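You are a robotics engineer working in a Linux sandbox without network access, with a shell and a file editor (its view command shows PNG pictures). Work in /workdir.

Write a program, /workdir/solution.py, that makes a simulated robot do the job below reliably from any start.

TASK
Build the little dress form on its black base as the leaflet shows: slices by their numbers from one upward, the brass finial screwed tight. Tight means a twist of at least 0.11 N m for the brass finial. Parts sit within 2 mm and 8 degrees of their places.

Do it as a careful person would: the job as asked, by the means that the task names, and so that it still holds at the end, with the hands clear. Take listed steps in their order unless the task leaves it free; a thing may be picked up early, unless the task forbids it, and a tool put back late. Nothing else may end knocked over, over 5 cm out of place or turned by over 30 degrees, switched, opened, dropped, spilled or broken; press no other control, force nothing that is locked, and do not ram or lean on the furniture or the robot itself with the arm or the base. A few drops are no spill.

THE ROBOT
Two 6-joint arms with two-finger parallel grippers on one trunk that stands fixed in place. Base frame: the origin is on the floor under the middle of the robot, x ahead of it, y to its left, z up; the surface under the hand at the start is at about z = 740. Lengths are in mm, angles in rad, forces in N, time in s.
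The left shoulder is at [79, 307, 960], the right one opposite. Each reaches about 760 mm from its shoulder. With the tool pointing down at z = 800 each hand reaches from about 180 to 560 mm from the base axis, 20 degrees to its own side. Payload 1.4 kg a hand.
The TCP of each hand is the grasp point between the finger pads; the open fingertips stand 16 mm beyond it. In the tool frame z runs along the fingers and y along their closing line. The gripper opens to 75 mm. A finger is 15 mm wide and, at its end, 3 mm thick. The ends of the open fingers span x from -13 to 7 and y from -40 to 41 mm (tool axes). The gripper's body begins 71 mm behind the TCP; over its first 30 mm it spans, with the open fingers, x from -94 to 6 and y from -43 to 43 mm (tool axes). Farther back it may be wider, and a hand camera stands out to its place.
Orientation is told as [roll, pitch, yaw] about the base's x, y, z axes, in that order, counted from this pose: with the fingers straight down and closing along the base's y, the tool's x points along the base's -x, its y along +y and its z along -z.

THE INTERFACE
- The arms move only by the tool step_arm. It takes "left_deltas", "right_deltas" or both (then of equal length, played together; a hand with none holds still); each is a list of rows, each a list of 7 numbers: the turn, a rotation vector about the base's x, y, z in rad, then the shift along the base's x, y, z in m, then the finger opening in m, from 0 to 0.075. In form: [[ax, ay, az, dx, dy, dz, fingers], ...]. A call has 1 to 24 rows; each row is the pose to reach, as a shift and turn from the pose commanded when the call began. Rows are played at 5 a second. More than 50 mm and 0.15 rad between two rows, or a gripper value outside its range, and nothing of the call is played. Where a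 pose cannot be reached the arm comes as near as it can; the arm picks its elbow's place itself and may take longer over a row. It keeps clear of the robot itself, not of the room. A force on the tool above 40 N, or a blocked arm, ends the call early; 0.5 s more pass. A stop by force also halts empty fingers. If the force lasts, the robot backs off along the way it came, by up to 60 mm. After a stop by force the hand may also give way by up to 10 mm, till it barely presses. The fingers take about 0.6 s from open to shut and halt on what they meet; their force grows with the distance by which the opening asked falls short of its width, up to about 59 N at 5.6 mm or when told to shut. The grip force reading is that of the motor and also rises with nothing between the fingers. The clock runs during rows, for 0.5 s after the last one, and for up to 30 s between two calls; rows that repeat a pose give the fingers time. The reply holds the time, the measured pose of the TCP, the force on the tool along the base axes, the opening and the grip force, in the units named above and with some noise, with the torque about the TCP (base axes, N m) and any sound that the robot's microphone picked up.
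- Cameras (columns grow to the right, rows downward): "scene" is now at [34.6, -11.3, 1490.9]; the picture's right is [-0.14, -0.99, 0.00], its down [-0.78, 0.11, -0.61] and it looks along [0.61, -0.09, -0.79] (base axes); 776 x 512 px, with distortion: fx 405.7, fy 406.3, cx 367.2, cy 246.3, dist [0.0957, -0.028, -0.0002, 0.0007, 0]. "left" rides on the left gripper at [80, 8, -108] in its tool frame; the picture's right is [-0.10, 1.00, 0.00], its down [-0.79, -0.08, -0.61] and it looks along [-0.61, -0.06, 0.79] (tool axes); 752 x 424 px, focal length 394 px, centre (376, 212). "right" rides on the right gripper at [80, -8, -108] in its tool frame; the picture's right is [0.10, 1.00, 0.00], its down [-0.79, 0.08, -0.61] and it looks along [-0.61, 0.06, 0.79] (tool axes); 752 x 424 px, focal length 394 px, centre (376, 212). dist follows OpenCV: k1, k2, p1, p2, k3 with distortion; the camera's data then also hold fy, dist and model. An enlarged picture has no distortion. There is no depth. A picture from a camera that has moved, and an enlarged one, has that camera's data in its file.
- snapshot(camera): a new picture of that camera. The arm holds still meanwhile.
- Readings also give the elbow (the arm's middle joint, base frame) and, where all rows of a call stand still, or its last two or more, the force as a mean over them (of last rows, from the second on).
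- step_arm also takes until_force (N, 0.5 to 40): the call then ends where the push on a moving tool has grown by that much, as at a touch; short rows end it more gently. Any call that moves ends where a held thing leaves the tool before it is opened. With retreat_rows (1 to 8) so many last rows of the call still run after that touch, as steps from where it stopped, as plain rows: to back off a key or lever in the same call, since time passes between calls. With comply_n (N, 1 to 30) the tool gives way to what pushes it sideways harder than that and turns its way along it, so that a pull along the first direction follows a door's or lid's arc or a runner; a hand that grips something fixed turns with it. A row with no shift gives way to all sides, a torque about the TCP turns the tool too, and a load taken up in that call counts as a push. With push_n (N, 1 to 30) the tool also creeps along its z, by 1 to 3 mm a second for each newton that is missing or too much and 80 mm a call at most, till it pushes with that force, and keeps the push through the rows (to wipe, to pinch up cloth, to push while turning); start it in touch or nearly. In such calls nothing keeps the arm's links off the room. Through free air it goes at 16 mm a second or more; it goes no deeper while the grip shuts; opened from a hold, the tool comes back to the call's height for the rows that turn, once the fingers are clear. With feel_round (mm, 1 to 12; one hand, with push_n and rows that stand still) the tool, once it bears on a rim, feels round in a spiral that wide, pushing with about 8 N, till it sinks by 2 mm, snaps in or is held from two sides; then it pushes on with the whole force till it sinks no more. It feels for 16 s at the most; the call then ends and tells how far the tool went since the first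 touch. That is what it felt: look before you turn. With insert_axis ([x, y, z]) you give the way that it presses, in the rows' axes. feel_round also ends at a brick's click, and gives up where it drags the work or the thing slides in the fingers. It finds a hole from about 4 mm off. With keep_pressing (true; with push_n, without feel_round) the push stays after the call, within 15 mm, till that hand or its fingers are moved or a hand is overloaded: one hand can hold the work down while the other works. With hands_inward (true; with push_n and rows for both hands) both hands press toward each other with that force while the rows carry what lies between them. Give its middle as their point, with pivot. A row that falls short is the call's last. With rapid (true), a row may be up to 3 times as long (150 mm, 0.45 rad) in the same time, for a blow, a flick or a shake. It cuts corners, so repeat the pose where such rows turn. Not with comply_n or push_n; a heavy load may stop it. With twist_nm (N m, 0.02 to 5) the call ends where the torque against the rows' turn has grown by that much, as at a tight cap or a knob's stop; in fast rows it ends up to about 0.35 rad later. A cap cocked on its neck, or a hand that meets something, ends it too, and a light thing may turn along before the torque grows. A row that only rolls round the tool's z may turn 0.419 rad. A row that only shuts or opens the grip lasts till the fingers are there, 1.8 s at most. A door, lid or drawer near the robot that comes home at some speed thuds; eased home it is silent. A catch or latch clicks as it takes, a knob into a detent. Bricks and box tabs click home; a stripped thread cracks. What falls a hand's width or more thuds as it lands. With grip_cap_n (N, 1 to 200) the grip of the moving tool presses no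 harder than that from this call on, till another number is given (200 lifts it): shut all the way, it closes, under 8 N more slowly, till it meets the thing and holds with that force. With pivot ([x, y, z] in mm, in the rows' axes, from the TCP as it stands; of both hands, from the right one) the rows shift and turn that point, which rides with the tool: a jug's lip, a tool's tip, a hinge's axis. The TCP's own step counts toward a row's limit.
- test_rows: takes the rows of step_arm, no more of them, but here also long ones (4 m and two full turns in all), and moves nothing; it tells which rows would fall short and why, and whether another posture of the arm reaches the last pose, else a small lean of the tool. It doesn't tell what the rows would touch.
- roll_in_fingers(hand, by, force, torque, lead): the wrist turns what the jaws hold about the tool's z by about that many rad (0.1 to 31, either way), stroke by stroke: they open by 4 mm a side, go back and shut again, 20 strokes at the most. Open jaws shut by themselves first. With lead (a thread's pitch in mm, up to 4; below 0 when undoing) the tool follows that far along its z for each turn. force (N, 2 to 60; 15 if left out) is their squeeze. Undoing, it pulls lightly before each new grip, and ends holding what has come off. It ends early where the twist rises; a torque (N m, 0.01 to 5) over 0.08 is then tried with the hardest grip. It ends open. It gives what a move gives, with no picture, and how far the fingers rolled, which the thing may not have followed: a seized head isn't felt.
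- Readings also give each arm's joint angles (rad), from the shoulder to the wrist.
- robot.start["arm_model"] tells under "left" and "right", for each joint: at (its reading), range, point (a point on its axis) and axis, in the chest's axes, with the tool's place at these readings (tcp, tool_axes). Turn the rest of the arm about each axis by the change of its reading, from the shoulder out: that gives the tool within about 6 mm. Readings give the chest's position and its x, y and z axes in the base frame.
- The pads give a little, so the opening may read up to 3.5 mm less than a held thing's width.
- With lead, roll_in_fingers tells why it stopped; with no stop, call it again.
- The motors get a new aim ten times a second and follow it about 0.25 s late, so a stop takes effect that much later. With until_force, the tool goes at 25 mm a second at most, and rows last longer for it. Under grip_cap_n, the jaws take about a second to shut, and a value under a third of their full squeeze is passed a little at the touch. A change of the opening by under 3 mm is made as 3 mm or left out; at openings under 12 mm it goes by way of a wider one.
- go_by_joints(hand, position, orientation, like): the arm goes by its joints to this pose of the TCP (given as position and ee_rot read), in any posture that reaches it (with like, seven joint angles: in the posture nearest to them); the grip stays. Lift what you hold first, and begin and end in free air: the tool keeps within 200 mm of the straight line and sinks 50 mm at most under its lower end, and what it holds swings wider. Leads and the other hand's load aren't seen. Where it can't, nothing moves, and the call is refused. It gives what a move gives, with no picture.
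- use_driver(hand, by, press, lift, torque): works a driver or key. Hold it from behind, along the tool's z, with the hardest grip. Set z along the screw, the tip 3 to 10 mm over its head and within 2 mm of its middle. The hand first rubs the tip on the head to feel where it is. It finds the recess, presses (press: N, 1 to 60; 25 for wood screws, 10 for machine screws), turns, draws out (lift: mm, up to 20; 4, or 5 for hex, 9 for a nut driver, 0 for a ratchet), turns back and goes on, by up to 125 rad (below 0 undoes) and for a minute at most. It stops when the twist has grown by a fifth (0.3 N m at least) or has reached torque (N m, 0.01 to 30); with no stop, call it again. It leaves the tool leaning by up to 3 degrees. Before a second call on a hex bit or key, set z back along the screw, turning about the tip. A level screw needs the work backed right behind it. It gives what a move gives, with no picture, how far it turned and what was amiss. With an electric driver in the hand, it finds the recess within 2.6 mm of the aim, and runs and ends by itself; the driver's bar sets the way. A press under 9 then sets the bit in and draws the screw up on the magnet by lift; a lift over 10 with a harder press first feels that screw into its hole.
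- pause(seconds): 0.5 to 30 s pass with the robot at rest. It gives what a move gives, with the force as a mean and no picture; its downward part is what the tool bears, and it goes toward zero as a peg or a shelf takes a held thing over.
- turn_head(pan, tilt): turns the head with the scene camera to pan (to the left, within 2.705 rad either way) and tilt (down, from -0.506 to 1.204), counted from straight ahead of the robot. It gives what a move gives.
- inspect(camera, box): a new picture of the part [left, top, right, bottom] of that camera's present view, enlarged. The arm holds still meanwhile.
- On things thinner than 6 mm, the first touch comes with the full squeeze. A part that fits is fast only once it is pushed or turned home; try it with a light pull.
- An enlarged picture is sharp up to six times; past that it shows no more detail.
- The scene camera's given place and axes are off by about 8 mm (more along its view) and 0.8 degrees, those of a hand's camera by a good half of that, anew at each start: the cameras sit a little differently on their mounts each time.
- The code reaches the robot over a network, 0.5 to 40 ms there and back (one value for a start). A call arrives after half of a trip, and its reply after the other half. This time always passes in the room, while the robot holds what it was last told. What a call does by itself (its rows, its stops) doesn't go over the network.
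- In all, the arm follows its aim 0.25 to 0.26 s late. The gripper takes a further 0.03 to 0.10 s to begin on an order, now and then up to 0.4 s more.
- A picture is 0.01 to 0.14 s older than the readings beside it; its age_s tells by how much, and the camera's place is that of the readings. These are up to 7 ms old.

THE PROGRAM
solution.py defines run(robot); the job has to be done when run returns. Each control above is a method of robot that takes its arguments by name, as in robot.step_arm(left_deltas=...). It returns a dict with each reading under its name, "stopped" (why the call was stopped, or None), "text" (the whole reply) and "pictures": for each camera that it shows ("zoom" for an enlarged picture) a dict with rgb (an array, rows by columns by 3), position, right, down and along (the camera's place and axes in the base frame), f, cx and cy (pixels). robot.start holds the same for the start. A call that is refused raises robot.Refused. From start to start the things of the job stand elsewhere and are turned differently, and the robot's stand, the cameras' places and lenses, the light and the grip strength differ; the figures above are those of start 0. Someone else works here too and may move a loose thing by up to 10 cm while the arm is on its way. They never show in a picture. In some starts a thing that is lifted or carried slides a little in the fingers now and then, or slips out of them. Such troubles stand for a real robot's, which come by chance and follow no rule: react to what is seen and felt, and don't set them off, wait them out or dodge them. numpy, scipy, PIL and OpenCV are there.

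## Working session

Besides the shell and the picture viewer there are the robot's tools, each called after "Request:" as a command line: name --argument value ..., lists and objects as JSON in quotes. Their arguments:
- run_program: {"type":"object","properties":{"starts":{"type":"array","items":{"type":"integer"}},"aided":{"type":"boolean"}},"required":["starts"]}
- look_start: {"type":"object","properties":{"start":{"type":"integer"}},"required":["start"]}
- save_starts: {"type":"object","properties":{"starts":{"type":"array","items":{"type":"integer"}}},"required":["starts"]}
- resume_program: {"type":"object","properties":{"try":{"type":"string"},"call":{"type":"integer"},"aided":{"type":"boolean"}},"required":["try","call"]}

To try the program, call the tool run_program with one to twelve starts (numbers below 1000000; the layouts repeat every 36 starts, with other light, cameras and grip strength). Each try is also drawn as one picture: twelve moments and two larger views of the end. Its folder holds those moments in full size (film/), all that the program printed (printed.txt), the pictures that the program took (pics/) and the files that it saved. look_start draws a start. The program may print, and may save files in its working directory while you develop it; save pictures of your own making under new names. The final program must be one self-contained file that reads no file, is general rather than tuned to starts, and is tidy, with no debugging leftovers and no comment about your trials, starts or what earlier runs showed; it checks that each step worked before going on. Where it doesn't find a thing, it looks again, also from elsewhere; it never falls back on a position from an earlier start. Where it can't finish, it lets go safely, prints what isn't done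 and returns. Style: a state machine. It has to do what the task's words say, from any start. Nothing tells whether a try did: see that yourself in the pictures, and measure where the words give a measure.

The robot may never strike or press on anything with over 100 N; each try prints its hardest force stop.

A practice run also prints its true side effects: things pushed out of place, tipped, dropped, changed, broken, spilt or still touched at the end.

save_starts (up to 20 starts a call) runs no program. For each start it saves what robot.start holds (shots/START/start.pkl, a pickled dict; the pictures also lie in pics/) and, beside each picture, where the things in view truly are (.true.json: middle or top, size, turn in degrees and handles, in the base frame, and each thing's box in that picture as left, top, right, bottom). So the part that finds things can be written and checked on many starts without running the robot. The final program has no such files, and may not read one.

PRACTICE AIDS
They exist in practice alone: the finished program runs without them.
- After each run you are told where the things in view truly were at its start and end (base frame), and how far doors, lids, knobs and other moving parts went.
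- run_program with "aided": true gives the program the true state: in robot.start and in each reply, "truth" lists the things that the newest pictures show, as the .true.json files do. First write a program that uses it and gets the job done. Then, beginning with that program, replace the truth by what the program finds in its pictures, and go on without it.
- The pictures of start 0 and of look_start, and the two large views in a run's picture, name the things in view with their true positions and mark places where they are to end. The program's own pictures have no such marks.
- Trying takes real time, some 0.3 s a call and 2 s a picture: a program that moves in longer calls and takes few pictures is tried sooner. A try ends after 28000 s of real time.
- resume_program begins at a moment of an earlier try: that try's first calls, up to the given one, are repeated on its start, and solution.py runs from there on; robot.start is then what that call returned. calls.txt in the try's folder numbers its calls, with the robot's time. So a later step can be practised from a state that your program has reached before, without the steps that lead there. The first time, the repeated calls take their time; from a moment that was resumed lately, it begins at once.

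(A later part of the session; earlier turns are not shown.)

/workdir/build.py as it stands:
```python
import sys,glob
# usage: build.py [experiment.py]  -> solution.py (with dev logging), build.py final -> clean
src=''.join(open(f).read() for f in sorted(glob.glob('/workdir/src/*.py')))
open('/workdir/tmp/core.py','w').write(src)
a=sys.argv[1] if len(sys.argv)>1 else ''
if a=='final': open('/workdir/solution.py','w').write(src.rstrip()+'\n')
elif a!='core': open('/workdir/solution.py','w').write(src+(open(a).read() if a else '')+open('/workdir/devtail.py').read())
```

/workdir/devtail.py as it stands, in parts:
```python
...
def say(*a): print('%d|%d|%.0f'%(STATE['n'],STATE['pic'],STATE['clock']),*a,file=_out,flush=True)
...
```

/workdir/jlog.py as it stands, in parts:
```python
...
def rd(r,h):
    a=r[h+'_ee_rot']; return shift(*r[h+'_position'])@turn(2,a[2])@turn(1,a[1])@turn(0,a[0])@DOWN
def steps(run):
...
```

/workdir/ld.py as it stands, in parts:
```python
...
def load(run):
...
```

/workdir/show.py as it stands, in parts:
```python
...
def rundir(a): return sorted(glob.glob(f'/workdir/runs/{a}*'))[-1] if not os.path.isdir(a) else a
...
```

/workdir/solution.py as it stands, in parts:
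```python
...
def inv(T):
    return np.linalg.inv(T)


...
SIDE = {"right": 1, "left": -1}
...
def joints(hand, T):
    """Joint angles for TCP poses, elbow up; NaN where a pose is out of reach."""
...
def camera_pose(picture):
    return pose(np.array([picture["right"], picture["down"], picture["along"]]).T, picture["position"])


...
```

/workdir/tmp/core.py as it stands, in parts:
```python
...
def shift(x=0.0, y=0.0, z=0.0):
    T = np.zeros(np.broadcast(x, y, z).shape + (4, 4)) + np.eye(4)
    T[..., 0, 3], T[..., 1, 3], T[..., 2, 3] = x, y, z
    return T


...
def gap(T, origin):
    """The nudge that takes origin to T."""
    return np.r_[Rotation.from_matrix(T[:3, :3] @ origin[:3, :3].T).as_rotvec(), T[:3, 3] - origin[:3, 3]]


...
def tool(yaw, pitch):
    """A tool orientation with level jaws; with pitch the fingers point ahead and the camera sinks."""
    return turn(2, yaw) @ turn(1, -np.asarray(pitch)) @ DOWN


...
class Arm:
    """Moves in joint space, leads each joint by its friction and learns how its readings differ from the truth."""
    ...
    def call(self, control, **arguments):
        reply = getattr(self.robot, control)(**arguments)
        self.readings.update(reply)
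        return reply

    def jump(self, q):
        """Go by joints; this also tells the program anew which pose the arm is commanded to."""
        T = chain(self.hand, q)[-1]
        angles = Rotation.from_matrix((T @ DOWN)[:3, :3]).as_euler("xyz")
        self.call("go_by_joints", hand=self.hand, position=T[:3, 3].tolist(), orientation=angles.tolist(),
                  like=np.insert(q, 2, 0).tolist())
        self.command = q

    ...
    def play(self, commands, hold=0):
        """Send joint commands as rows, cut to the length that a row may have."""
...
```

```bash
cd /workdir && grep -v -e 'sight .* slice' -e near -e settle -e width -e 'sight.*\(foot\|stem\|hem\) ' runs/011_start0/dev.txt | cut -c1-190 | sed 's/  */ /g; s/\[ /[/g' | head -150
```

```text
2|1|1 True [-6.26 -3.56 4.71]
4|2|2 True [3.1 1.42 -2.85]
4|2|2 ['foot', 'stem', 'hem', 'slice 1', 'slice 2', 'slice 3', 'slice 4', 'slice 5', 'slice 6', 'slice 7', 'slice 8', 'slice 9', 'shoulder', 'neck', 'disc', 'finial']
4|2|2 ===== foot right 0.0 40.00000000000001 True
4|2|2 post [360. 360. 890.]
16|6|20 inhand q 0.72 [-0.28 0.11 -0.41] [-0.59 -0.24 0.05]
19|6|25 put [-0.01 0. -0. -0.26 -1.59 -0.09]
23|7|29 ===== foot right 69.5 40.00000000000001 False
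23|7|29 post [360. 360. 890.]
36|11|43 inhand q 0.72 [0.23 0.11 -0.21] [0.16 -0.47 -0.15]
37|12|43 sight left stack q 0.56 [0.04 0.07 0.96] [0.81 -0.46 0.47]
39|13|49 sight right stack q 0.71 [-0.25 0.09 0.29] [0.39 -2.49 -0.34]
42|15|51 meas q [0.69 0.79 0.6 0.61] rot [-0.41 0.37 -0. ] t [-1.14 -2.65 15.02] v1 [-1.44 -2.58 15.12] v2 [-0.97 -2.14 15.73] d 0.32
45|17|52 meas q [0.69 0.77 0.6 0.6 ] rot [0.87 -0.25 -1.33] t [1.45 0.18 14.66] v1 [1.29 0.22 14.71] v2 [1.55 0.5 15.08] d 0.30
48|19|53 meas q [0.7 0.79 0.59 0.61] rot [0.32 -0.08 -0.23] t [1.01 -0.4 14.43] v1 [1.1 -0.5 14.34] v2 [1.09 0.12 14.71] d 0.30
51|21|54 meas q [0.7 0.83 0.57 0.62] rot [-0.08 0.31 0.12] t [0.41 -1.22 12.57] v1 [0.42 -1.27 12.53] v2 [0.55 -0.91 12.85] d 0.30
54|23|56 meas q [0.7 0.83 0.57 0.62] rot [-0.11 0.26 0.16] t [0.63 -1.07 12.58] v1 [0.61 -1.08 12.55] v2 [0.74 -0.9 12.87] d 0.30
57|25|57 meas q [0.68 0.8 0.56 0.61] rot [-0.09 0.01 0.47] t [1.65 0.18 13.03] v1 [1.59 0.2 13.02] v2 [1.74 0.32 13.36] d 0.30
60|27|58 meas q [0.68 0.81 0.57 0.61] rot [-0.96 0.35 1.82] t [0.63 0.09 13.19] v1 [0.71 0.06 13.11] v2 [0.67 0.34 13.44] d 0.30
63|29|59 meas q [0.67 0.88 0.49 0.63] rot [-1.41 0.67 1.97] t [0.01 0.15 5.58] v1 [0.01 0.15 5.58] v2 [0.01 0.35 5.59] d 0.36
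66|31|61 meas q [0.7 0.93 0.5 0.65] rot [-1.48 0.71 1.88] t [0.05 -0.02 0.91] v1 [0.13 -0.03 0.86] v2 [-0.01 0. 0.93] d 0.36
69|32|64 sight right placed q 0.67 [-0.1 0.3 0.85] [-0.82 0.13 -0.44]
69|32|64 TRUE [([495.0, -140.0, 773.0], -89.0, 0)]
69|32|64 DUMP foot
69|32|64 ===== stem right -69.5 40.00000000000001 True
69|32|64 post [420. 280. 890.]
83|36|78 inhand q 0.75 [-0.06 0.4 0.26] [-0.27 0.31 0.04]
86|36|85 put [0. 0. 0. -1.24 0.54 -0.04]
90|37|88 ===== stem right 69.5 40.00000000000001 False
90|37|88 post [420. 280. 890.]
100|41|102 inhand q 0.71 [0.05 0.09 0.02] [-0.49 -0.01 0.09]
101|42|102 sight left stack q 0.58 [-0.25 0. 0.45] [-0.15 -0.12 0.68]
103|43|107 sight right stack q 0.67 [0.01 0.03 0.54] [-0.49 0.15 0.05]
106|45|109 meas q [0.75 0.78 0.52 0.65] rot [-0.09 0.6 0.07] t [-2.7 0.65 13.2 ] v1 [-2.83 0.71 13.26] v2 [-2.49 -0.61 13.05] d 0.30
109|47|110 meas q [0.75 0.79 0.52 0.67] rot [-0.04 0.39 0.13] t [-0.79 1.94 13.31] v1 [-0.4 1.9 13.24] v2 [-0.89 0.33 12.57] d 0.28
112|49|111 meas q [0.75 0.79 0.54 0.66] rot [0.58 -0. -0.45] t [1.89 1.73 13.77] v1 [2.11 1.7 13.75] v2 [1.86 0.28 13.16] d 0.27
115|51|112 meas q [0.75 0.7 0.55 0.67] rot [-0.49 0.43 0.99] t [0.74 -0.59 12.01] v1 [0.22 -0.63 12.44] v2 [1.09 -2.13 11.59] d 0.29
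118|53|114 meas q [0.74 0.8 0.56 0.67] rot [-0.79 0.51 1.52] t [0.94 -1.36 12.2 ] v1 [1.13 -1.38 12.44] v2 [1.08 -3.06 11.58] d 0.27
121|55|115 meas q [0.74 0.8 0.54 0.69] rot [-0.61 0.71 1.91] t [1.14 0.04 12. ] v1 [1.41 0.01 12.03] v2 [1.11 -1.6 11.21] d 0.26
124|57|116 meas q [0.74 0.78 0.54 0.67] rot [-0.75 1.06 2.93] t [0.35 0.88 11.62] v1 [0.65 0.86 11.62] v2 [0.26 -0.68 10.9 ] d 0.27
127|59|118 meas q [0.75 0.79 0.53 0.66] rot [-1.05 1.14 3.36] t [0.23 0.45 11.69] v1 [0.5 0.4 11.7] v2 [0.18 -1.06 10.95] d 0.27
130|61|119 meas q [0.74 0.76 0.53 0.67] rot [-1.36 1.24 3.85] t [0.18 -0.08 11.7 ] v1 [0.4 -0.07 11.75] v2 [0.16 -1.86 10.92] d 0.27
133|63|121 meas q [0.73 0.76 0.53 0.68] rot [-1.46 1.26 4.18] t [0.29 -0.05 8.34] v1 [-0.36 0.08 8.82] v2 [0.55 -1.8 7.97] d 0.28
133|63|121 STUCK
136|65|122 meas q [0.74 0.74 0.52 0.68] rot [-1.51 1.28 4.15] t [0.05 -0.13 9.31] v1 [-0.54 -0.05 9.66] v2 [0.24 -1.62 8.78] d 0.29
139|67|123 meas q [0.74 0.73 0.49 0.67] rot [-1.54 1.29 4. ] t [-0.46 -0.28 10.06] v1 [-1.07 -0.15 10.49] v2 [-0.23 -1.88 9.72] d 0.29
142|69|125 meas q [0.74 0.7 0.52 0.67] rot [-1.17 1.07 4.02] t [0.21 0.6 11.78] v1 [-0.38 0.74 12.24] v2 [0.44 -1.06 11.37] d 0.29
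145|71|126 meas q [0.74 0.72 0.55 0.66] rot [-1.45 1.43 4.07] t [-1.51 -0.2 11.39] v1 [-2.14 -0.06 11.82] v2 [-1.31 -1.6 11.16] d 0.27
148|73|127 meas q [0.74 0.71 0.53 0.65] rot [-0.61 0.66 1.89] t [0.23 0.52 12.19] v1 [-0.46 0.7 12.54] v2 [0.5 -1.13 11.92] d 0.29
151|75|129 meas q [0.75 0.81 0.57 0.65] rot [-0.54 0.65 1.56] t [0.07 0.3 6.03] v1 [-0.53 0.5 6.58] v2 [0.23 -1.19 5.82] d 0.29
154|77|130 meas q [0.72 0.8 0.55 0.64] rot [-0.46 0.51 1.56] t [-0.09 0.2 -0.62] v1 [-0.78 0.38 -0.11] v2 [0.08 -1.59 -1.18] d 0.28
157|78|133 sight right placed q 0.75 [-0.36 -0.25 1.02] [-1.75 0.77 -0.48]
157|78|133 TRUE [([495.0, -139.0, 799.0], -88.0, 0)]
157|78|133 DUMP stem
157|78|133 ===== hem left 69.5 46.0 False
157|78|133 post [420. -360. 890.]
170|82|152 inhand q 0.76 [0.3 -0.5 -2.06] [0.9 3.23 -0.83]
171|83|152 sight right stack q 0.52 [0.66 0.09 0.68] [-1.65 -0.69 -0.47]
173|84|155 sight left stack q 0.64 [-0.37 -0.37 0.03] [-1.37 -0.27 0.54]
176|86|157 meas q [0.74 0.61 0.6 0.67] rot [-0.12 0.36 0.25] t [-6.86 0.13 14.42] v1 [-2.63 -1.6 12.43] v2 [-7.49 -1.3 15.04] d 0.27
179|88|158 meas q [0.73 0.64 0.61 0.66] rot [-0.84 -0.91 0.06] t [1.17 -0.78 15.66] v1 [4.11 -1.99 14.43] v2 [0.67 -1.7 15.46] d 0.27
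182|90|160 meas q [0.73 0.54 0.57 0.64] rot [-0.47 -0.69 0.03] t [1.02 -0.23 10. ] v1 [3.61 -1.27 9.12] v2 [0.61 -1.17 9.83] d 0.28
185|92|161 meas q [0.74 0.52 0.56 0.63] rot [-0.81 -0.76 0.37] t [0.71 -0.11 9.84] v1 [3.14 -0.99 9.06] v2 [0.22 -0.87 9.31] d 0.28
188|94|162 meas q [0.74 0.5 0.58 0.64] rot [-0.8 -0.75 0.49] t [0.57 -0. 9.46] v1 [3.09 -1. 8.62] v2 [0.22 -0.73 9.27] d 0.27
191|96|164 meas q [0.74 0.52 0.57 0.66] rot [-1.31 -0.56 0.94] t [0.33 -0.46 9.38] v1 [2.96 -1.47 8.49] v2 [-0.02 -1.27 9.25] d 0.27
194|98|165 meas q [0.74 0.49 0.55 0.65] rot [-1.3 -0.56 1. ] t [0.38 -0.19 9.39] v1 [2.35 -0.95 8.71] v2 [0.07 -0.9 9.3 ] d 0.28
197|100|167 meas q [0.74 0.53 0.59 0.66] rot [-1.13 -0.46 1.03] t [-0.9 1.6 10.54] v1 [1.44 0.7 9.81] v2 [-1.23 0.86 10.35] d 0.26
200|102|168 meas q [0.74 0.6 0.58 0.68] rot [-1.14 -0.45 1.07] t [-0.79 1.78 10.59] v1 [1.52 0.83 9.76] v2 [-1.21 0.76 10.53] d 0.25
204|104|170 meas q [0.74 0.58 0.57 0.66] rot [-1.65 -0.4 1.43] t [0.22 -0.46 6.45] v1 [3.32 -1.68 5.43] v2 [-0.22 -1.43 6.54] d 0.27
207|106|172 meas q [0.73 0.57 0.61 0.62] rot [-1.57 -0.18 1.51] t [0.09 -0.36 0.97] v1 [2.96 -1.44 0.17] v2 [-0.33 -1.2 0.99] d 0.28
210|107|175 sight left placed q 0.62 [0.06 0.1 2.45] [-0.31 -0.73 -0.12]
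210|107|175 TRUE [([496.0, -140.0, 822.0], -86.0, 0)]
210|107|175 DUMP hem
210|107|175 ===== slice 1 right 110.5 34.00000000000001 False
210|107|175 post [420. 280. 890.]
220|111|190 inhand q 0.88 [-0.1 -0.01 -0.16] [0.09 -0.38 -0.03]
221|112|190 sight left stack q 0.52 [0.07 -0.05 1.04] [0.25 0.3 0.26]
223|113|194 sight right stack q 0.75 [-0.16 0.11 2.6 ] [-0.45 0.17 -0.28]
226|115|196 meas q [0.9 0.67 0.48 0.77] rot [-0.44 0.65 0.15] t [-5.41 1.66 10.52] v1 [-5.26 1.71 10.11] v2 [-5.07 1.04 10.72] d 0.32
229|117|197 meas q [0.88 0.7 0.54 0.77] rot [-0.1 -0.29 -0.12] t [0.81 0.71 12.51] v1 [0.6 0.58 12.38] v2 [1.06 0.57 12.72] d 0.28
232|119|198 meas q [0.88 0.67 0.55 0.76] rot [0.01 -1.13 0.23] t [4.68 1.66 14.05] v1 [4.44 1.54 14.1 ] v2 [4.96 1.16 14.18] d 0.28
235|121|199 meas q [0.89 0.67 0.54 0.76] rot [0.03 -0.92 0.3 ] t [4.51 1.46 13.3 ] v1 [4.37 1.37 13.3 ] v2 [4.72 1.18 13.42] d 0.28
238|123|201 meas q [0.9 0.66 0.53 0.77] rot [-0.58 0.72 0.23] t [-2.48 -1.22 9.27] v1 [-2.43 -1.21 9.04] v2 [-2.26 -1.8 9.32] d 0.29
241|125|202 meas q [0.9 0.64 0.5 0.77] rot [-0.46 0.88 0.1 ] t [-2.53 -1.21 8.97] v1 [-2.53 -1.26 8.7 ] v2 [-2.18 -1.86 9.1 ] d 0.30
244|127|203 meas q [0.89 0.67 0.53 0.76] rot [-0.23 0.69 -0.2 ] t [-0.44 -0.14 10.95] v1 [-0.64 -0.28 10.84] v2 [-0.14 -0.77 11.06] d 0.29
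247|129|205 meas q [0.9 0.64 0.53 0.75] rot [-0.19 0.66 -0.23] t [0.13 -0.02 4.75] v1 [0.14 -0.07 4.51] v2 [0.37 -0.68 4.88] d 0.30
250|131|207 meas q [0.9 0.54 0.45 0.73] rot [-0.07 0.53 -0.07] t [0.48 0.07 -1.22] v1 [0.54 -0.03 -2.18] v2 [1.13 -0.79 -0.38] d 0.36
253|132|209 sight right placed q 0.87 [0.19 0.06 2.72] [1.24 -1.96 0.08]
253|132|209 TRUE [([497.0, -140.0, 838.0], -87.0, 0)]
253|132|209 DUMP slice1
253|132|209 ===== slice 2 right 69.5 34.00000000000001 False
253|132|209 post [420. 280. 890.]
262|136|219 inhand q 0.90 [0.11 -0.12 -0.02] [0.44 -0.32 0.22]
263|137|219 sight left stack q 0.51 [-0.07 0.08 -0.46] [0. -0.71 -0.19]
265|138|223 sight right stack q 0.86 [-0.05 0.03 2.43] [1.18 -1.28 -0.04]
268|140|224 meas q [0.88 0.87 0.5 0.73] rot [-0.19 0.05 0.08] t [-0.02 1.28 14.59] v1 [-0.76 1.46 15.03] v2 [0.24 1.19 14.79] d 0.33
271|142|226 meas q [0.88 0.86 0.44 0.74] rot [0.31 0.33 -0.75] t [0.08 0.17 10.89] v1 [-0.56 0.32 11.44] v2 [-0.01 0.24 10.75] d 0.34
274|144|227 meas q [0.86 0.76 0.49 0.74] rot [0.32 0.35 -0.66] t [-0.25 0.12 4.68] v1 [-0.46 0.18 4.85] v2 [-0.27 0.35 4.73] d 0.31
277|146|229 meas q [0.69 0.54 0.41 0.54] rot [0.42 0.34 -0.61] t [0. 0.06 -0.12] v1 [-0.43 0.17 0.15] v2 [-0.05 0.49 -0.03] d 0.40
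280|147|232 sight right placed q 0.87 [0.02 -0.12 1.76] [0.04 0.54 0.6 ]
280|147|232 TRUE [([497.0, -140.0, 856.0], -88.0, 0)]
280|147|232 DUMP slice2
280|147|232 ===== slice 3 right 110.5 52.0 True
280|147|232 post [420. 280. 906.]
291|151|246 inhand q 0.61 [0.05 0.03 -0.09] [0.41 0.31 0.15]
295|151|256 put [-0.01 0. 0. -1.33 -0.92 -0.33]
299|152|260 ===== slice 3 right 110.5 34.00000000000001 False
299|152|260 post [420. 280. 906.]
311|156|270 inhand q 0.66 [-0.09 -0.1 -0.16] [-0.35 -0.59 -0.3 ]
312|157|270 sight left stack q 0.59 [-0.13 0.17 1.38] [-0. -0.76 0.55]
315|158|277 sight right stack q 0.80 [-0.03 0.08 1.59] [-0.13 -0.95 -0.53]
318|160|279 meas q [0.62 0.89 0.6 0.47] rot [-0.34 0.52 0.26] t [-4.64 -0.54 9.75] v1 [-4.71 -0.67 9.54] v2 [-4.5 -0.43 9.97] d 0.36
321|162|280 meas q [0.61 0.84 0.63 0.53] rot [-0.25 -0.71 0.79] t [1.04 0.64 12.76] v1 [0.85 0.51 12.81] v2 [1.02 1.35 12.94] d 0.30
324|164|281 meas q [0.62 0.9 0.65 0.46] rot [-0.32 -0.92 1.19] t [2.22 0.51 13.23] v1 [2.19 0.49 13.25] v2 [2.26 0.55 13.37] d 0.35
327|166|282 meas q [0.61 0.85 0.6 0.46] rot [-0.2 -0.69 0.84] t [0.93 0.38 11.69] v1 [0.84 0.34 11.72] v2 [1.01 0.44 11.74] d 0.34
330|168|284 meas q [0.62 0.88 0.59 0.52] rot [-0.22 -0.42 0.85] t [-0.66 -0.23 9.64] v1 [-0.65 -0.26 9.57] v2 [-0.58 -0.7 9.65] d 0.32
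333|170|285 meas q [0.6 0.9 0.61 0.54] rot [-0.16 -0.54 0.84] t [-0.82 -0.33 9.46] v1 [-0.95 -0.43 9.44] v2 [-0.71 -0.87 9.39] d 0.31
336|172|286 meas q [0.62 0.89 0.61 0.52] rot [-0.16 -0.51 0.7 ] t [-0.77 -0.43 9.41] v1 [-0.8 -0.47 9.37] v2 [-0.63 -1.01 9.43] d 0.31
339|174|287 meas q [0.62 0.9 0.62 0.53] rot [-0.15 -0.51 0.73] t [-0.82 -0.58 9.43] v1 [-0.83 -0.59 9.38] v2 [-0.69 -1.11 9.46] d 0.31
342|176|289 meas q [0.61 0.89 0.58 0.5 ] rot [-0.14 -0.51 0.74] t [-0.83 -0.66 9.49] v1 [-0.8 -0.67 9.39] v2 [-0.71 -1.17 9.54] d 0.33
346|178|291 meas q [0.61 0.9 0.68 0.45] rot [0.33 -0.49 0.28] t [-0.2 0.3 6.28] v1 [-0.21 0.31 6.3 ] v2 [-0.16 0.47 6.54] d 0.34
349|180|293 meas q [0.48 0.52 0.5 0.55 0.46] rot [1.1 -0.62 2.44] t [0.05 0.21 -0.27] v1 [0.96 0.65 -0.95] v2 [-0.41 0.42 -0.02] d 0.41
352|181|295 sight right placed q 0.61 [-0. 0.05 1.9 ] [-0.08 -0.8 0.18]
352|181|295 TRUE [([497.0, -139.0, 874.0], -88.0, 0)]
352|181|295 DUMP slice3
352|181|295 ===== slice 4 left 0.0 52.0 False
352|181|295 post [420. -360. 924.]
362|185|311 inhand q 0.88 [-0.27 0.07 0.43] [-0.42 0.35 0.03]
363|186|311 sight right stack q 0.59 [0.14 0.02 2.21] [-0.2 -0.09 0.24]
366|187|318 sight left stack q 0.48 [0.16 -0.02 0.76] [-0.88 -1. 0.03]
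369|189|320 meas q [0.75 0.44 0.59 0.89] rot [-0. 0.08 -0.37] t [-1.95 0.66 11.25] v1 [-2. -0.12 10.74] v2 [-2.08 0.28 11.39] d 0.85
372|191|321 meas q [0.76 0.44 0.56 0.91] rot [-0.7 -1.48 -0.88] t [3.67 -3.18 15.75] v1 [3.69 -3.17 15.82] v2 [3.58 -3.38 15.75] d 0.70
375|193|322 meas q [0.76 0.42 0.45 0.89] rot [-0.08 -0.65 -0.55] t [1.43 -1.11 8.92] v1 [1.54 -1.61 8.46] v2 [1.16 -1.24 8.72] d 0.75
378|195|323 meas q [0.76 0.57 0.48 0.9 ] rot [0.36 -0.33 -0.38] t [-0.29 0.62 5.73] v1 [-0.17 -0.09 5.67] v2 [-0.48 0.51 5.55] d 0.74
381|197|325 meas q [0.76 0.47 0.43 0.9 ] rot [0.13 -0.46 -0.4 ] t [-0.21 0.6 9.62] v1 [-0.12 -0.04 9.44] v2 [-0.63 -0.02 9.71] d 0.74
384|199|326 meas q [0.77 0.49 0.44 0.88] rot [0.14 -0.46 -0.43] t [-0.33 0.69 9.71] v1 [-0.25 -0.04 9.53] v2 [-0.72 -0.02 9.78] d 0.73
387|201|327 meas q [0.76 0.44 0.47 0.9 ] rot [-0.28 -0.98 -0.16] t [1.61 -1.11 15.11] v1 [1.75 -1.23 15.28] v2 [1.29 -1.52 14.98] d 0.70
390|203|328 meas q [0.75 0.47 0.44 0.91] rot [0.06 0.48 1.3 ] t [0.79 -0.92 14.7 ] v1 [1.05 -1.02 14.97] v2 [0.32 -1.41 14.82] d 0.68
393|205|330 meas q [0.73 0.45 0.46 0.91] rot [0.72 0.95 1.21] t [-0.64 0.94 4.99] v1 [-0.43 0.07 4.98] v2 [-0.91 0.57 4.82] d 0.75
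397|207|332 meas q [0.72 0.66 0.55 0.87] rot [0.67 0.46 0.76] t [-0.62 0.72 -0.02] v1 [-0.52 -0.51 -0.37] v2 [-0.69 1.2 0.01] d 0.75
400|209|333 meas q [0.71 0.72 0.64 0.71] rot [0.59 0.23 0.73] t [-0.18 -0.19 -0.54] v1 [-0.07 -0.84 -0.68] v2 [-0.52 -0.39 -0.38] d 0.75
403|210|336 sight left placed q 0.58 [-0.08 0.01 1.61] [0.88 0.43 0.6 ]
403|210|336 TRUE [([496.0, -139.0, 892.0], -88.0, 0)]
403|210|336 DUMP slice4
403|210|336 ===== slice 5 right 69.5 40.00000000000001 False
403|210|336 post [420. 280. 942.]
414|214|352 inhand q 0.73 [-0.11 -0.05 0.13] [-0.28 -0.31 -0.05]
415|215|352 sight left stack q 0.46 [0.11 -0.25 1.43] [0.69 -0.81 -0.1 ]
417|216|358 sight right stack q 0.86 [0.07 0.11 2.02] [-1.92 1.16 -1.34]
420|218|359 meas q [0.73 0.82 0.55 0.56] rot [-0.1 0.13 0.04] t [-2.35 2.21 12.5 ] v1 [-2.76 2.34 12.73] v2 [-2.36 1.81 12.47] d 0.39
```

```bash
cd /workdir
cat jlog.py; tail -22 runs/011_start0/dev.txt | cut -c1-260 | grep -v '^ '; grep DUMP runs/011_start0/dev.txt | tr '\n' ' '
```

```text
import sys,pickle; sys.path.insert(0,'/workdir/tmp')
from core import *
from show import rundir
np.set_printoptions(precision=1,suppress=True,linewidth=200)
def rd(r,h):
    a=r[h+'_ee_rot']; return shift(*r[h+'_position'])@turn(2,a[2])@turn(1,a[1])@turn(0,a[0])@DOWN
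def steps(run):
    L,F=pickle.load(open(rundir(run)+'/log.pkl','rb')); C={}; Q={}; out=[]
    for e in L:
        a=e['args']; r=e['r']
        if e['name']=='go_by_joints':
            h=a['hand']; o=a['orientation']; C[h]=shift(*a['position'])@turn(2,o[2])@turn(1,o[1])@turn(0,o[0])@DOWN
        if e['name']=='step_arm':
            h=list(a)[0].split('_')[0]; rows=np.array(a[h+'_deltas']); P=[C[h]]+[nudge(C[h],x[:6]*[1,1,1,1e3,1e3,1e3]) for x in rows]; C[h]=P[-1]
            out.append(dict(n=e['n'],h=h,c=joints(h,np.array(P)),q0=Q[h],q=joints(h,rd(r,h)),w=r[h+'_opening'],g=r[h+'_gripper_force']))
        if 'left_position' in r: Q={h:joints(h,rd(r,h)) for h in SIDE}
    return out
if __name__=='__main__':
    S=sum([steps(r) for r in sys.argv[1:]],[])
    for j in range(6):
      for sg in (1,-1):
        D=[]
        for s in S:
            c=s['c']; v=(c[-1,j]-c[-2,j])
            if (s['q'][j]-s['q0'][j])*sg>.004 and v*sg>=0 and (c[-1,j]-s['q'][j])*sg>0:
                F=chain(s['h'],s['q']); lever=jacobian(s['h'],F,F[5][:3,3]-60*F[5][:3,2])[5,j]
                D.append(((c[-1,j]-s['q'][j])*1e3,1,lever/100,v*1e3/10,(s['q'][j]-s['q0'][j])*sg>.02,s['h']=='left'))
        D=np.array(D,float); x=np.linalg.lstsq(D[:,1:],D[:,0],rcond=None)[0]
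        print(j,sg,len(D),'mean %.1f sd %.1f'%(D[:,0].mean(),D[:,0].std()),'const,lever/100,v/10,big,left',x,'res %.1f'%(D[:,0]-D[:,1:]@x).std(),'lever',D[:,2].mean().round(1))
    for s in S:
        if 47<s['n']<63 or 190<s['n']<200: print(s['n'],len(s['c'])-1,'dc',(s['c'][-1]-s['c'][0])*1e3,'dq',(s['q']-s['q0'])*1e3,'gap',(s['c'][-1]-s['q'])*1e3)
539|279|461 sight left slice 9 q 0.82 [ 0.15  0.12 -0.07] [-0.89  1.52 -0.75]
540|279|462 TEXT left hand out of reach, approached as far as the arm can: row 1 (row 1: the arm would meet the other arm; short by 6.0 mm and 0.017 rad)
541|279|462 Traceback (most recent call last):
<run_path>.Trouble: the left arm was stopped: a pose was out of reach

541|279|462 real 550 cpu 61
69|32|64 DUMP foot 157|78|133 DUMP stem 210|107|175 DUMP hem 253|132|209 DUMP slice1 280|147|232 DUMP slice2 352|181|295 DUMP slice3 403|210|336 DUMP slice4 438|229|369 DUMP slice5 470|246|395 DUMP slice6 504|263|424 DUMP slice7 536|278|452 DUMP slice8 
```

```bash
cd /workdir && python3 - <<'E'
from jlog import *
S=steps('011')
np.set_printoptions(precision=0,suppress=True,linewidth=200,formatter={'float':lambda x:'%4.0f'%x})
for s in S:
    if 223<s['n']<252 or 315<s['n']<345 or 366<s['n']<396: print(s['n'],len(s['c'])-1,'lead0',(s['c'][0]-s['q0'])*1e3,'dc',(s['c'][-1]-s['c'][0])*1e3,'dq',(s['q']-s['q0'])*1e3,'lead1',(s['c'][-1]-s['q'])*1e3)
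E
grep -A8 '===== slice 9' runs/011_start0/dev.txt | cut -c1-150
```

```text
224 4 lead0 [   3   20  -27   35  -14   17] dc [ -18  106  -50  -98  -27  -70] dq [  -5  104  -50  -32  -23  -42] lead1 [ -10   22  -27  -31  -18  -10]
227 2 lead0 [ -10   22  -27  -31  -18  -10] dc [  -7    3    0  -17    0    0] dq [  -7    3   -6  -14   -1   -2] lead1 [ -10   22  -21  -33  -17   -8]
230 2 lead0 [ -10   22  -21  -33  -17   -8] dc [  -0    5   -0   -0    0   -8] dq [  -1    1   -1  -14   -2   -8] lead1 [  -9   26  -20  -20  -15   -8]
233 2 lead0 [  -9   26  -20  -20  -15   -8] dc [  -0    1   -0   55    0    0] dq [  -0    2   -1    2   -2   -1] lead1 [  -8   25  -20   33  -13   -8]
236 2 lead0 [  -8   25  -20   33  -13   -8] dc [   0    0    0   15    0    0] dq [  -1    3   -0   28   -0   -1] lead1 [  -8   22  -19   21  -13   -7]
239 2 lead0 [  -8   22  -19   21  -13   -7] dc [   0    2   -8    0    0   23] dq [  -1    2   -2    3   -2    2] lead1 [  -7   22  -25   18  -11   14]
242 2 lead0 [  -7   22  -25   18  -11   14] dc [   0    0   -6   -0    0    4] dq [   1    1   -7    1    2    7] lead1 [  -7   22  -24   17  -12   11]
245 4 lead0 [  -7   22  -24   17  -12   11] dc [  -0   15   50  -66    0   -0] dq [  -0   13    7  -21   -0    1] lead1 [  -7   24   18  -29  -12   10]
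248 4 lead0 [  -7   24   18  -29  -12   10] dc [   0   11    8  -19    0    0] dq [   0   10    9  -21   -0    0] lead1 [  -7   25   18  -27  -12   10]
251 2 lead0 [  -7   25   18  -27  -12   10] dc [   0    0    0    0    0    0] dq [  -0    0    5  -10   -1    1] lead1 [  -7   24   12  -17  -11    9]
316 5 lead0 [ -10   24    8   26  -26  -20] dc [  -4   97  -69 -106  -18  -27] dq [  -5  100  -36  -47  -28  -38] lead1 [  -9   21  -25  -33  -16   -9]
319 2 lead0 [  -9   21  -25  -33  -16   -9] dc [   0    0    0  -15    0  -17] dq [   0    1   -5  -16   -1  -11] lead1 [  -9   20  -20  -31  -15  -16]
322 2 lead0 [  -9   20  -20  -31  -15  -16] dc [  -0    1   35    0    0   -2] dq [  -1    0    2   -5   -2   -8] lead1 [  -8   21   14  -26  -13  -10]
325 2 lead0 [  -8   21   14  -26  -13  -10] dc [   0    0    6   -0    0   26] dq [  -1   -1    6   -2    0    6] lead1 [  -8   22   14  -24  -14    9]
328 2 lead0 [  -8   22   14  -24  -14    9] dc [   0   -0    2    0   -0    0] dq [   0   -0    7   -2   -1    1] lead1 [  -8   22   10  -22  -13    8]
331 2 lead0 [  -8   22   10  -22  -13    8] dc [   0  -52    0    0    0   -0] dq [  -1   -1   -1    0   -1   -0] lead1 [  -7  -28   11  -23  -12    9]
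334 2 lead0 [  -7  -28   11  -23  -12    9] dc [   0   -4    0    0    0    0] dq [  -0   -0   -1    1    1    2] lead1 [  -7  -33   12  -23  -13    7]
337 2 lead0 [  -7  -33   12  -23  -13    7] dc [   0   -4   -0    0    0    0] dq [  -0   -1    1    0   -0   -0] lead1 [  -7  -36   11  -24  -13    7]
340 2 lead0 [  -7  -36   11  -24  -13    7] dc [  -0   -1    0   -2    0    8] dq [   0   -0   -0    0    0    0] lead1 [  -7  -36   12  -26  -13   16]
343 2 lead0 [  -7  -36   12  -26  -13   16] dc [  -0   -0    0   -2    0    5] dq [  -0   -1    1   -1   -1   11] lead1 [  -6  -36   11  -28  -12    9]
344 3 lead0 [  -6  -36   11  -28  -12    9] dc [  -0   70   13  -17    0   -0] dq [   0    6   13  -21   -0    0] lead1 [  -7   29   10  -24  -12    9]
367 4 lead0 [   3   32  -42   39  -30  -29] dc [  38   54   -5 -124   66   77] dq [  36   59  -20  -62   16   31] lead1 [   5   26  -27  -23   19   17]
370 2 lead0 [   5   26  -27  -23   19   17] dc [   0    4   -5    0    0  -41] dq [   0   10  -25   -5    1  -14] lead1 [   5   21   -7  -18   18  -10]
373 2 lead0 [   5   21   -7  -18   18  -10] dc [   0  -60   39   -0    6   42] dq [  -0    3    7    1    2    8] lead1 [   5  -42   25  -19   22   23]
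376 2 lead0 [   5  -42   25  -19   22   23] dc [  -0   -9    9   -0   -0   -0] dq [   1   -8   21   -6    4    3] lead1 [   5  -43   13  -13   18   20]
379 2 lead0 [   5  -43   13  -13   18   20] dc [   0   -7   -0   -0    0    2] dq [  -0   -4   -6    5   -1    1] lead1 [   5  -47   19  -18   19   20]
382 2 lead0 [   5  -47   19  -18   19   20] dc [   0   -0   -0    0    0   -0] dq [   0   -1    1   -0    0    0] lead1 [   5  -46   18  -18   19   20]
385 2 lead0 [   5  -46   18  -18   19   20] dc [   0   -0  -41   -0    0    4] dq [   0   -5   -5   -4    4    6] lead1 [   5  -41  -17  -13   15   19]
388 3 lead0 [   5  -41  -17  -13   15   19] dc [   0   71    0   -0    7   31] dq [   1    2    3   -3    9   35] lead1 [   4   28  -20  -10   14   14]
391 2 lead0 [   4   28  -20  -10   14   14] dc [   0    1   38    0    0  -31] dq [   0    6   17   -6    1   -3] lead1 [   3   23    1   -4   13  -14]
394 2 lead0 [   3   23    1   -4   13  -14] dc [   0  -66   -0    0  -30  -11] dq [  -0   -6    4   -3    1   -9] lead1 [   3  -37   -4   -0  -19  -16]
395 3 lead0 [   3  -37   -4   -0  -19  -16] dc [   5   69   26  -37    0   31] dq [   1    5   18  -19   -2   -0] lead1 [   7   27    4  -18  -17   15]
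536|278|452 ===== slice 9 left 0.0 40.00000000000001 True
536|278|452 post [ 240. -120. 1014.]
539|279|461 sight left slice 9 q 0.82 [ 0.15  0.12 -0.07] [-0.89  1.52 -0.75]
540|279|462 TEXT left hand out of reach, approached as far as the arm can: row 1 (row 1: the arm would meet the other arm; short by 6.0 mm and 0.017 r
541|279|462 Traceback (most recent call last):
  File "solution.py", line 1026, in run
    try: _run(_Rec(robot))
         ~~~~^^^^^^^^^^^^^
  File "solution.py", line 988, in run
```

```bash
cd /workdir && python3 - <<'E'
from jlog import *
L,F=pickle.load(open(rundir('011')+'/log.pkl','rb'))
for e in L:
    if 223<e['n']<234 or 248<=e['n']<=251:
        r=e['r']; print(e['n'],e['name'],e['args'].get('camera',''),r.get('clock'),r.get('right_position'),[ (p['position'],p.get('age_s')) for p in e['pics'].values()])
print([k for k in L[224]['r']], L[224]['r']['text'][:600])
print(L[226]['r']['text'][:900])
E
```

```text
224 step_arm  195.5 [489.9, -140.6, 873.0] []
225 inspect right None None [(array([ 378.4, -202.3,  917.9]), 0.023)]
226 inspect left None None [(array([389.3, 421.2, 887.3]), 0.032)]
227 step_arm  196.8 [495.5, -142.0, 875.0] []
228 inspect right None None [(array([ 383.3, -203.2,  917.9]), 0.038)]
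229 inspect left None None [(array([389.2, 421.1, 887.3]), 0.034)]
230 step_arm  198.1 [498.8, -141.3, 876.5] []
231 inspect right None None [(array([ 386.4, -203.8,  917.3]), 0.036)]
232 inspect left None None [(array([388.9, 421.2, 887.2]), 0.039)]
233 step_arm  199.3 [498.4, -141.3, 875.6] []
248 step_arm  206.8 [495.9, -142.1, 861.7] []
249 inspect right None None [(array([ 384.3, -203.8,  906.3]), 0.043)]
250 inspect left None None [(array([388.4, 421. , 887.3]), 0.042)]
251 step_arm  208.3 [496.2, -142.0, 860.7] []
['stopped', 'text', '1.60 times; it has an f, cx and cy of its own', 'truth'] 1.60 times; it has an f, cx and cy of its own
clock: 196.8
left_position: [413.2, 288.3, 887.1]
left_ee_rot: [-0.075, -0.928, -1.281]
left_wrist_force: [6.6, 2.0, -2.0]
left_torque: [0.14, -0.03, 0.02]
left_opening: 34.2
left_gripper_force: 0.1
left_joint angles: [-0.274, 0.414, 0.0, 1.831, 1.0, 0.644, -1.644]
left_elbow: [181.9, 334.0, 1202.0]
right_position: [495.5, -142.0, 875.0]
right_ee_rot: [-0.026, -0.611, 0.468]
right_wrist_force: [-8.5, -2.2, -0.7]
right_torque: [-0.07, 0.14, -0.06]
right_opening: 20.1
right_gripper_force: 59.0
right_joint angles: [0.34, 0.435, 0.0, 1.794, 0.304, 1.524, -0.103]
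right_elbow: [184.0, -256.1, 1199.1]
right joints allow a turn about the tool's z of: [2.269, -1.92]
chest position: [-0.0, -0.2, 959.9]
chest axes: [[1.0, 0.0, 0.0], [0.0, 1.0, 0.0], [0.0, 0.0, 1.0]]
head pan, tilt: [-0.14, 0.911]
```

```bash
cd /workdir
sed -n '/^def run/,/dev tail/p' runs/008_start0/solution.py | head -40; python3 - <<'E'
from jlog import *
import re
L,F=pickle.load(open(rundir('011')+'/log.pkl','rb'))
st=pickle.load(open('shots/0/start.pkl','rb'))
M={h:inv(rd(st,h))@camera_pose(st['pictures'][h]) for h in SIDE}
np.set_printoptions(formatter={'float':lambda x:'%4.1f'%x})
last=None;D=[]
for e in L:
    if 'left_position' in e['r']: last=e['r']
    elif e['name']=='inspect':
        h=e['args']['camera']; p=e['pics']['zoom']; T=camera_pose(p)@inv(M[h]); D.append((joints(h,T)-joints(h,rd(last,h)))*1e3)
D=np.array(D); print(np.nanstd(D,0),np.nanmax(abs(D),0))
E
```

```text
def run(robot):
    b=Bot(robot); h='right'
    b.call('go_by_joints',hand=h,position=[460,-300,880],orientation=[0,-0.6,0]); b.cmd[h]=(np.array([460,-300,880.]),Rread([0,-.6,0]))
    A=Arm(b,h); c0=b.qc(h); F=np.array([6,23,15,18,11,8])/1000
    def step(c,n):
        b.jmove(h,c); o=[A.q]
        for i in range(n): b.call('pause',seconds=.7); o.append(A.q)
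        print('cmd',((c-c0)*1000).round(0),' q:',' | '.join(' '.join('%.1f'%x for x in (q-c0)*1000) for q in (o if n<2 else [o[0],o[1],o[2],o[-1]])))
    step(c0+F+.04,5)
    for k in (43,46,49): step(c0+F+k/1000,3)
    for k in np.linspace(1,-1,7)[1:]: step(c0+F*k+.049,1)
    for k in (46,43,40,30): step(c0-F+k/1000,3)
    step(c0+F+.035,5); step(c0-F+.03,5)
    for k in range(3):
        for d in (.02,0.):
            A.play([c0+d+F*a*[1,-1,1,1,1,1] for a in (2.2,2.2,-1.9,-1.9,1.6,1.6,-1.3,-1.3,1,1,-.8,-.8,.6,.6,-.3,0)]); print('dither',d,((A.q-c0-d)*1000).round(1))
    b.save()
[ 1.3  2.7  4.2  3.5  1.2  2.5] [ 4.5  8.9 14.4 11.3  4.5 10.0]
```

```bash
cd /workdir && head -16 runs/008_start0/printed.txt | cut -c1-200; python3 - <<'E'
from jlog import *
L,F=pickle.load(open(rundir('011')+'/log.pkl','rb'))
st=pickle.load(open('shots/0/start.pkl','rb'))
M={h:inv(rd(st,h))@camera_pose(st['pictures'][h]) for h in SIDE}
np.set_printoptions(formatter={'float':lambda x:'%4.1f'%x})
last=None;D=[]
for e in L:
    if 'left_position' in e['r']: last=e['r']
    elif e['name']=='inspect' and 222<e['n']<245:
        h=e['args']['camera']; p=e['pics']['zoom']; T=camera_pose(p)@inv(M[h]); print(e['n'],h,(joints(h,T)-joints(h,rd(last,h)))*1e3,gap(T,rd(last,h))*[1e3,1e3,1e3,1,1,1],p['right'] if e['n']<227 else '')
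print({k:v for k,v in p.items()})
E
```

```text
cmd [46. 63. 55. 58. 51. 48.]  q: 36.4 45.7 42.4 37.5 27.3 29.7 | 36.9 45.7 42.9 37.2 32.9 32.8 | 37.2 46.5 41.6 39.7 32.9 33.1 | 38.1 47.4 42.5 39.9 33.3 34.0
cmd [49. 66. 58. 61. 54. 51.]  q: 39.3 46.7 44.7 37.7 35.9 43.1 | 39.5 44.8 46.7 37.6 36.5 44.1 | 39.4 46.5 44.5 41.2 36.3 44.1 | 39.6 46.0 45.6 40.5 36.0 43.4
cmd [52. 69. 61. 64. 57. 54.]  q: 43.6 48.1 49.2 40.2 43.6 45.3 | 43.3 47.9 50.4 39.1 43.5 45.0 | 43.6 48.3 50.5 39.7 43.6 45.3 | 43.6 48.2 51.1 39.1 43.6 45.3
cmd [55. 72. 64. 67. 60. 57.]  q: 44.7 52.7 50.9 42.0 44.6 48.2 | 45.0 52.5 52.1 41.0 44.7 48.5 | 45.3 53.4 50.8 43.4 44.8 48.8 | 45.6 52.5 52.9 42.2 44.9 49.1
cmd [53. 64. 59. 61. 56. 54.]  q: 45.6 51.9 53.2 42.5 44.9 49.2 | 45.5 51.8 53.9 41.8 44.0 47.2
cmd [51. 57. 54. 55. 53. 52.]  q: 45.7 51.9 53.3 42.4 44.1 47.4 | 45.7 51.9 53.3 42.4 44.1 47.4
cmd [49. 49. 49. 49. 49. 49.]  q: 45.7 51.8 52.4 43.3 44.1 47.4 | 45.7 51.9 51.8 43.8 44.1 47.4
cmd [47. 41. 44. 43. 45. 46.]  q: 44.8 50.2 53.3 41.9 41.8 46.5 | 46.0 50.5 52.5 42.6 44.3 47.7
cmd [45. 34. 39. 37. 42. 44.]  q: 44.5 49.7 52.3 42.4 42.2 47.2 | 44.2 50.2 51.3 43.0 42.0 46.9
cmd [43. 26. 34. 31. 38. 41.]  q: 43.8 49.8 51.5 41.1 41.5 45.6 | 43.8 49.8 50.1 42.5 41.5 45.6
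cmd [40. 23. 31. 28. 35. 38.]  q: 42.5 50.0 48.9 43.5 41.8 46.2 | 42.5 49.6 48.8 43.0 41.8 46.2 | 43.4 49.8 47.5 44.0 41.4 45.2 | 43.5 48.2 48.8 42.3 41.5 45.2
cmd [37. 20. 28. 25. 32. 35.]  q: 40.6 48.5 47.1 43.7 40.5 45.3 | 39.8 47.2 48.1 42.0 39.3 44.6 | 39.8 47.5 46.2 43.5 39.2 44.5 | 39.8 46.8 46.8 41.6 39.3 44.5
cmd [34. 17. 25. 22. 29. 32.]  q: 39.9 45.1 46.4 41.8 41.4 46.3 | 39.9 44.7 46.3 41.3 41.4 46.3 | 39.6 45.1 44.4 42.8 41.3 46.0 | 38.8 44.5 45.3 40.4 40.0 45.3
cmd [24.  7. 15. 12. 19. 22.]  q: 32.5 33.2 43.4 35.2 33.6 33.1 | 31.7 32.5 41.0 33.4 32.3 34.1 | 31.4 33.1 39.3 34.4 32.2 33.8 | 30.8 31.5 40.6 32.7 32.0 33.2
cmd [41. 58. 50. 53. 46. 43.]  q: 36.8 35.2 39.8 36.0 35.7 35.2 | 37.0 35.6 40.7 35.6 36.2 36.2 | 37.0 35.5 41.3 35.1 36.2 36.2 | 36.6 36.6 41.1 36.2 35.5 35.0
cmd [24.  7. 15. 12. 19. 22.]  q: 31.8 34.5 38.6 35.7 33.4 32.4 | 31.1 35.3 34.8 35.6 33.2 31.8 | 31.1 34.9 34.2 34.7 33.2 31.8 | 30.4 31.9 35.4 32.5 32.0 32.8
223 right [ 2.3  1.5 -3.9  4.7  2.8  3.5] [-1.1  2.1 -2.1 -0.2  0.7  0.2] [-0.5  0.9 -0.1]
225 right [ 1.6 -0.1 -2.5  3.2  2.4  1.5] [-1.4  0.1 -0.9 -0.0  0.4  0.6] [-0.5  0.9 -0.1]
226 left [-0.8 -6.0  4.7  1.8 -1.8 -0.5] [-1.8 -0.3  0.7 -1.3 -0.3  1.1] [ 1.0  0.2  0.0]
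228 right [ 1.6  1.8 -6.0  6.1  2.7  2.6] [-1.4  1.7 -2.1  0.3  0.5  0.6] 
229 left [-0.9 -5.7  4.8  1.7 -2.0 -0.7] [-1.9 -0.3  0.6 -1.3 -0.3  1.0] 
231 right [ 0.4  1.5 -4.2  4.4  0.8  1.2] [-0.5  1.6 -0.9  0.2  0.2  0.3] 
232 left [-1.3 -6.0  5.6  1.2 -2.0 -0.5] [-2.1 -0.2  1.2 -1.4 -0.2  0.9] 
234 right [ 0.3  0.8 -3.8  4.6  0.8  1.1] [-0.6  1.6 -1.0  0.1  0.1  0.4] 
235 left [-1.4 -5.9  5.5  1.4 -2.1 -0.5] [-2.2 -0.1  1.2 -1.4 -0.2  1.0] 
237 right [ 1.6  1.3 -4.7  5.1  1.7  1.8] [-1.0  1.5 -0.9  0.1  0.6  0.5] 
238 left [-0.3 -5.1  3.8  3.3 -0.1 -1.7] [-0.3  0.5 -0.8 -1.4 -0.3  0.9] 
240 right [ 2.0  1.6 -5.0  4.5  2.7  1.4] [-1.8  0.6 -0.6  0.3  0.7  0.5] 
241 left [-0.6 -4.8  3.5  4.0 -0.3 -2.4] [-0.5  0.5 -0.8 -1.4 -0.2  0.9] 
243 right [ 0.9  0.9 -4.3  4.0  1.2  1.2] [-0.6  0.5 -0.7  0.3  0.4  0.6] 
244 left [-0.4 -3.3  2.0  3.5 -0.4 -1.9] [-0.6  0.5 -0.8 -1.0 -0.2  0.7] 
{'position': array([388.6, 421.1, 887.2]), 'right': array([ 1.0,  0.2,  0.0]), 'down': array([-0.0,  0.0,  1.0]), 'along': array([ 0.2, -1.0,  0.0]), 'f': 2349.9, 'cx': 289.4, 'cy': 519.5, 'age_s': 0.036, 'pic': 127}
```

```bash
cd /workdir && cat > exp/e2.py <<'E'
def run(robot):
    rd=dict(robot.start); a=Arm(robot,'right',rd)
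    q0=joints('right',shift(480,-200,900)@tool(.35,.66)); a.jump(q0); rng=np.random.default_rng(0); D=[]
    mid=np.array([0,-3,-4,-3,0,0])/1000
    for j,amps in ((3,(22,26,30,34,40,48)),(2,(16,20,24,28,34)),(1,(26,30,36,42))):
        for amp in amps:
            for sg in (1,-1):
                a.play([a.q+mid]); q=a.q; c=q+mid; c[j]+=sg*amp/1000; a.play([c]); o=[a.q-q]
                for i in range(4): a.call('pause',seconds=.5); o.append(a.q-q)
                o=np.array(o)*1000; say(j,sg*amp,np.round(o[:,j],0),'others',np.round(abs(np.delete(o,j,1)).max(),0))
E
python3 build.py exp/e2.py
```

```text
(no output)
```

Request:
run_program --starts '[0,7]' --aided true

```text
start 0: the program ran to its end; ended at 165 s after 181 calls; force stops 0; side effects: none; picture: runs/012_start0/film.png
truly, at the start (base frame, mm): bun foot middle [355.0, 180.0, 754.0], turned 77.0 degrees; turned stem middle [620.0, -130.0, 762.0], turned 95.0 degrees; hem plate middle [651.0, -12.0, 751.0], turned -91.0 degrees; form slice middle [466.0, -406.0, 753.0], turned -106.0 degrees; form slice middle [369.0, -82.0, 753.0], turned -100.0 degrees; form slice middle [365.0, -382.0, 753.0], turned -70.0 degrees; form slice middle [595.0, 202.0, 753.0], turned 13.0 degrees; form slice middle [478.0, -263.0, 753.0], turned -94.0 degrees; form slice middle [569.0, 67.0, 753.0], turned -72.0 degrees; form slice middle [707.0, -431.0, 753.0], turned -52.0 degrees; form slice middle [465.0, 22.0, 753.0], turned -75.0 degrees; form slice middle [366.0, -201.0, 753.0], turned -61.0 degrees; shoulder piece middle [432.0, 330.0, 753.0], turned 111.0 degrees; form neck middle [544.0, -349.0, 757.0], turned 169.0 degrees; neck disc middle [564.0, -6.0, 744.0], turned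 -88.0 degrees; brass finial middle [414.0, -568.0, 750.0], turned 67.0 degrees
truly, at the end (base frame, mm): bun foot middle [355.0, 180.0, 754.0], turned 77.0 degrees; turned stem middle [620.0, -130.0, 762.0], turned 95.0 degrees; hem plate middle [651.0, -12.0, 751.0], turned -91.0 degrees; form slice middle [466.0, -406.0, 753.0], turned -106.0 degrees; form slice middle [369.0, -82.0, 753.0], turned -100.0 degrees; form slice middle [365.0, -382.0, 753.0], turned -70.0 degrees; form slice middle [595.0, 202.0, 753.0], turned 13.0 degrees; form slice middle [478.0, -263.0, 753.0], turned -94.0 degrees; form slice middle [569.0, 67.0, 753.0], turned -72.0 degrees; form slice middle [707.0, -431.0, 753.0], turned -52.0 degrees; form slice middle [465.0, 22.0, 753.0], turned -75.0 degrees; form slice middle [366.0, -201.0, 753.0], turned -61.0 degrees; shoulder piece middle [432.0, 330.0, 753.0], turned 111.0 degrees; form neck middle [544.0, -349.0, 757.0], turned 169.0 degrees; neck disc middle [564.0, -6.0, 744.0], turned -88.0 degrees; brass finial middle [414.0, -568.0, 750.0], turned 67.0 degrees

start 7: the program ran to its end; ended at 171 s after 181 calls; force stops 0; side effects: none; picture: runs/012_start7/film.png
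truly, at the start (base frame, mm): bun foot middle [305.0, 188.0, 754.0], turned 4.0 degrees; turned stem middle [457.0, -360.0, 762.0], turned -98.0 degrees; hem plate middle [516.0, -184.0, 751.0], turned 100.0 degrees; form slice middle [354.0, -450.0, 753.0], turned -136.0 degrees; form slice middle [263.0, -41.0, 753.0], turned -9.0 degrees; form slice middle [264.0, -339.0, 753.0], turned -177.0 degrees; form slice middle [599.0, 151.0, 753.0], turned 169.0 degrees; form slice middle [391.0, -204.0, 753.0], turned 178.0 degrees; form slice middle [497.0, 180.0, 753.0], turned -88.0 degrees; form slice middle [506.0, 37.0, 753.0], turned -130.0 degrees; form slice middle [263.0, -177.0, 753.0], turned 48.0 degrees; shoulder piece middle [268.0, 343.0, 753.0], turned 119.0 degrees; form neck middle [234.0, -479.0, 757.0], turned -168.0 degrees; neck disc middle [412.0, 123.0, 744.0], turned 177.0 degrees; brass finial middle [522.0, -481.0, 750.0], turned 165.0 degrees; form base middle [395.0, -90.0, 755.0], turned -90.0 degrees
truly, at the end (base frame, mm): bun foot middle [305.0, 188.0, 754.0], turned 4.0 degrees; turned stem middle [457.0, -360.0, 762.0], turned -98.0 degrees; hem plate middle [516.0, -184.0, 751.0], turned 100.0 degrees; form slice middle [354.0, -450.0, 753.0], turned -136.0 degrees; form slice middle [263.0, -41.0, 753.0], turned -9.0 degrees; form slice middle [264.0, -339.0, 753.0], turned -177.0 degrees; form slice middle [599.0, 151.0, 753.0], turned 169.0 degrees; form slice middle [391.0, -204.0, 753.0], turned 178.0 degrees; form slice middle [497.0, 180.0, 753.0], turned -88.0 degrees; form slice middle [583.0, -338.0, 753.0], turned 156.0 degrees; form slice middle [506.0, 37.0, 753.0], turned -130.0 degrees; form slice middle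 [263.0, -177.0, 753.0], turned 48.0 degrees; shoulder piece middle [268.0, 343.0, 753.0], turned 119.0 degrees; form neck middle [234.0, -479.0, 757.0], turned -168.0 degrees; neck disc middle [412.0, 123.0, 744.0], turned 177.0 degrees; brass finial middle [522.0, -481.0, 750.0], turned 165.0 degrees
```

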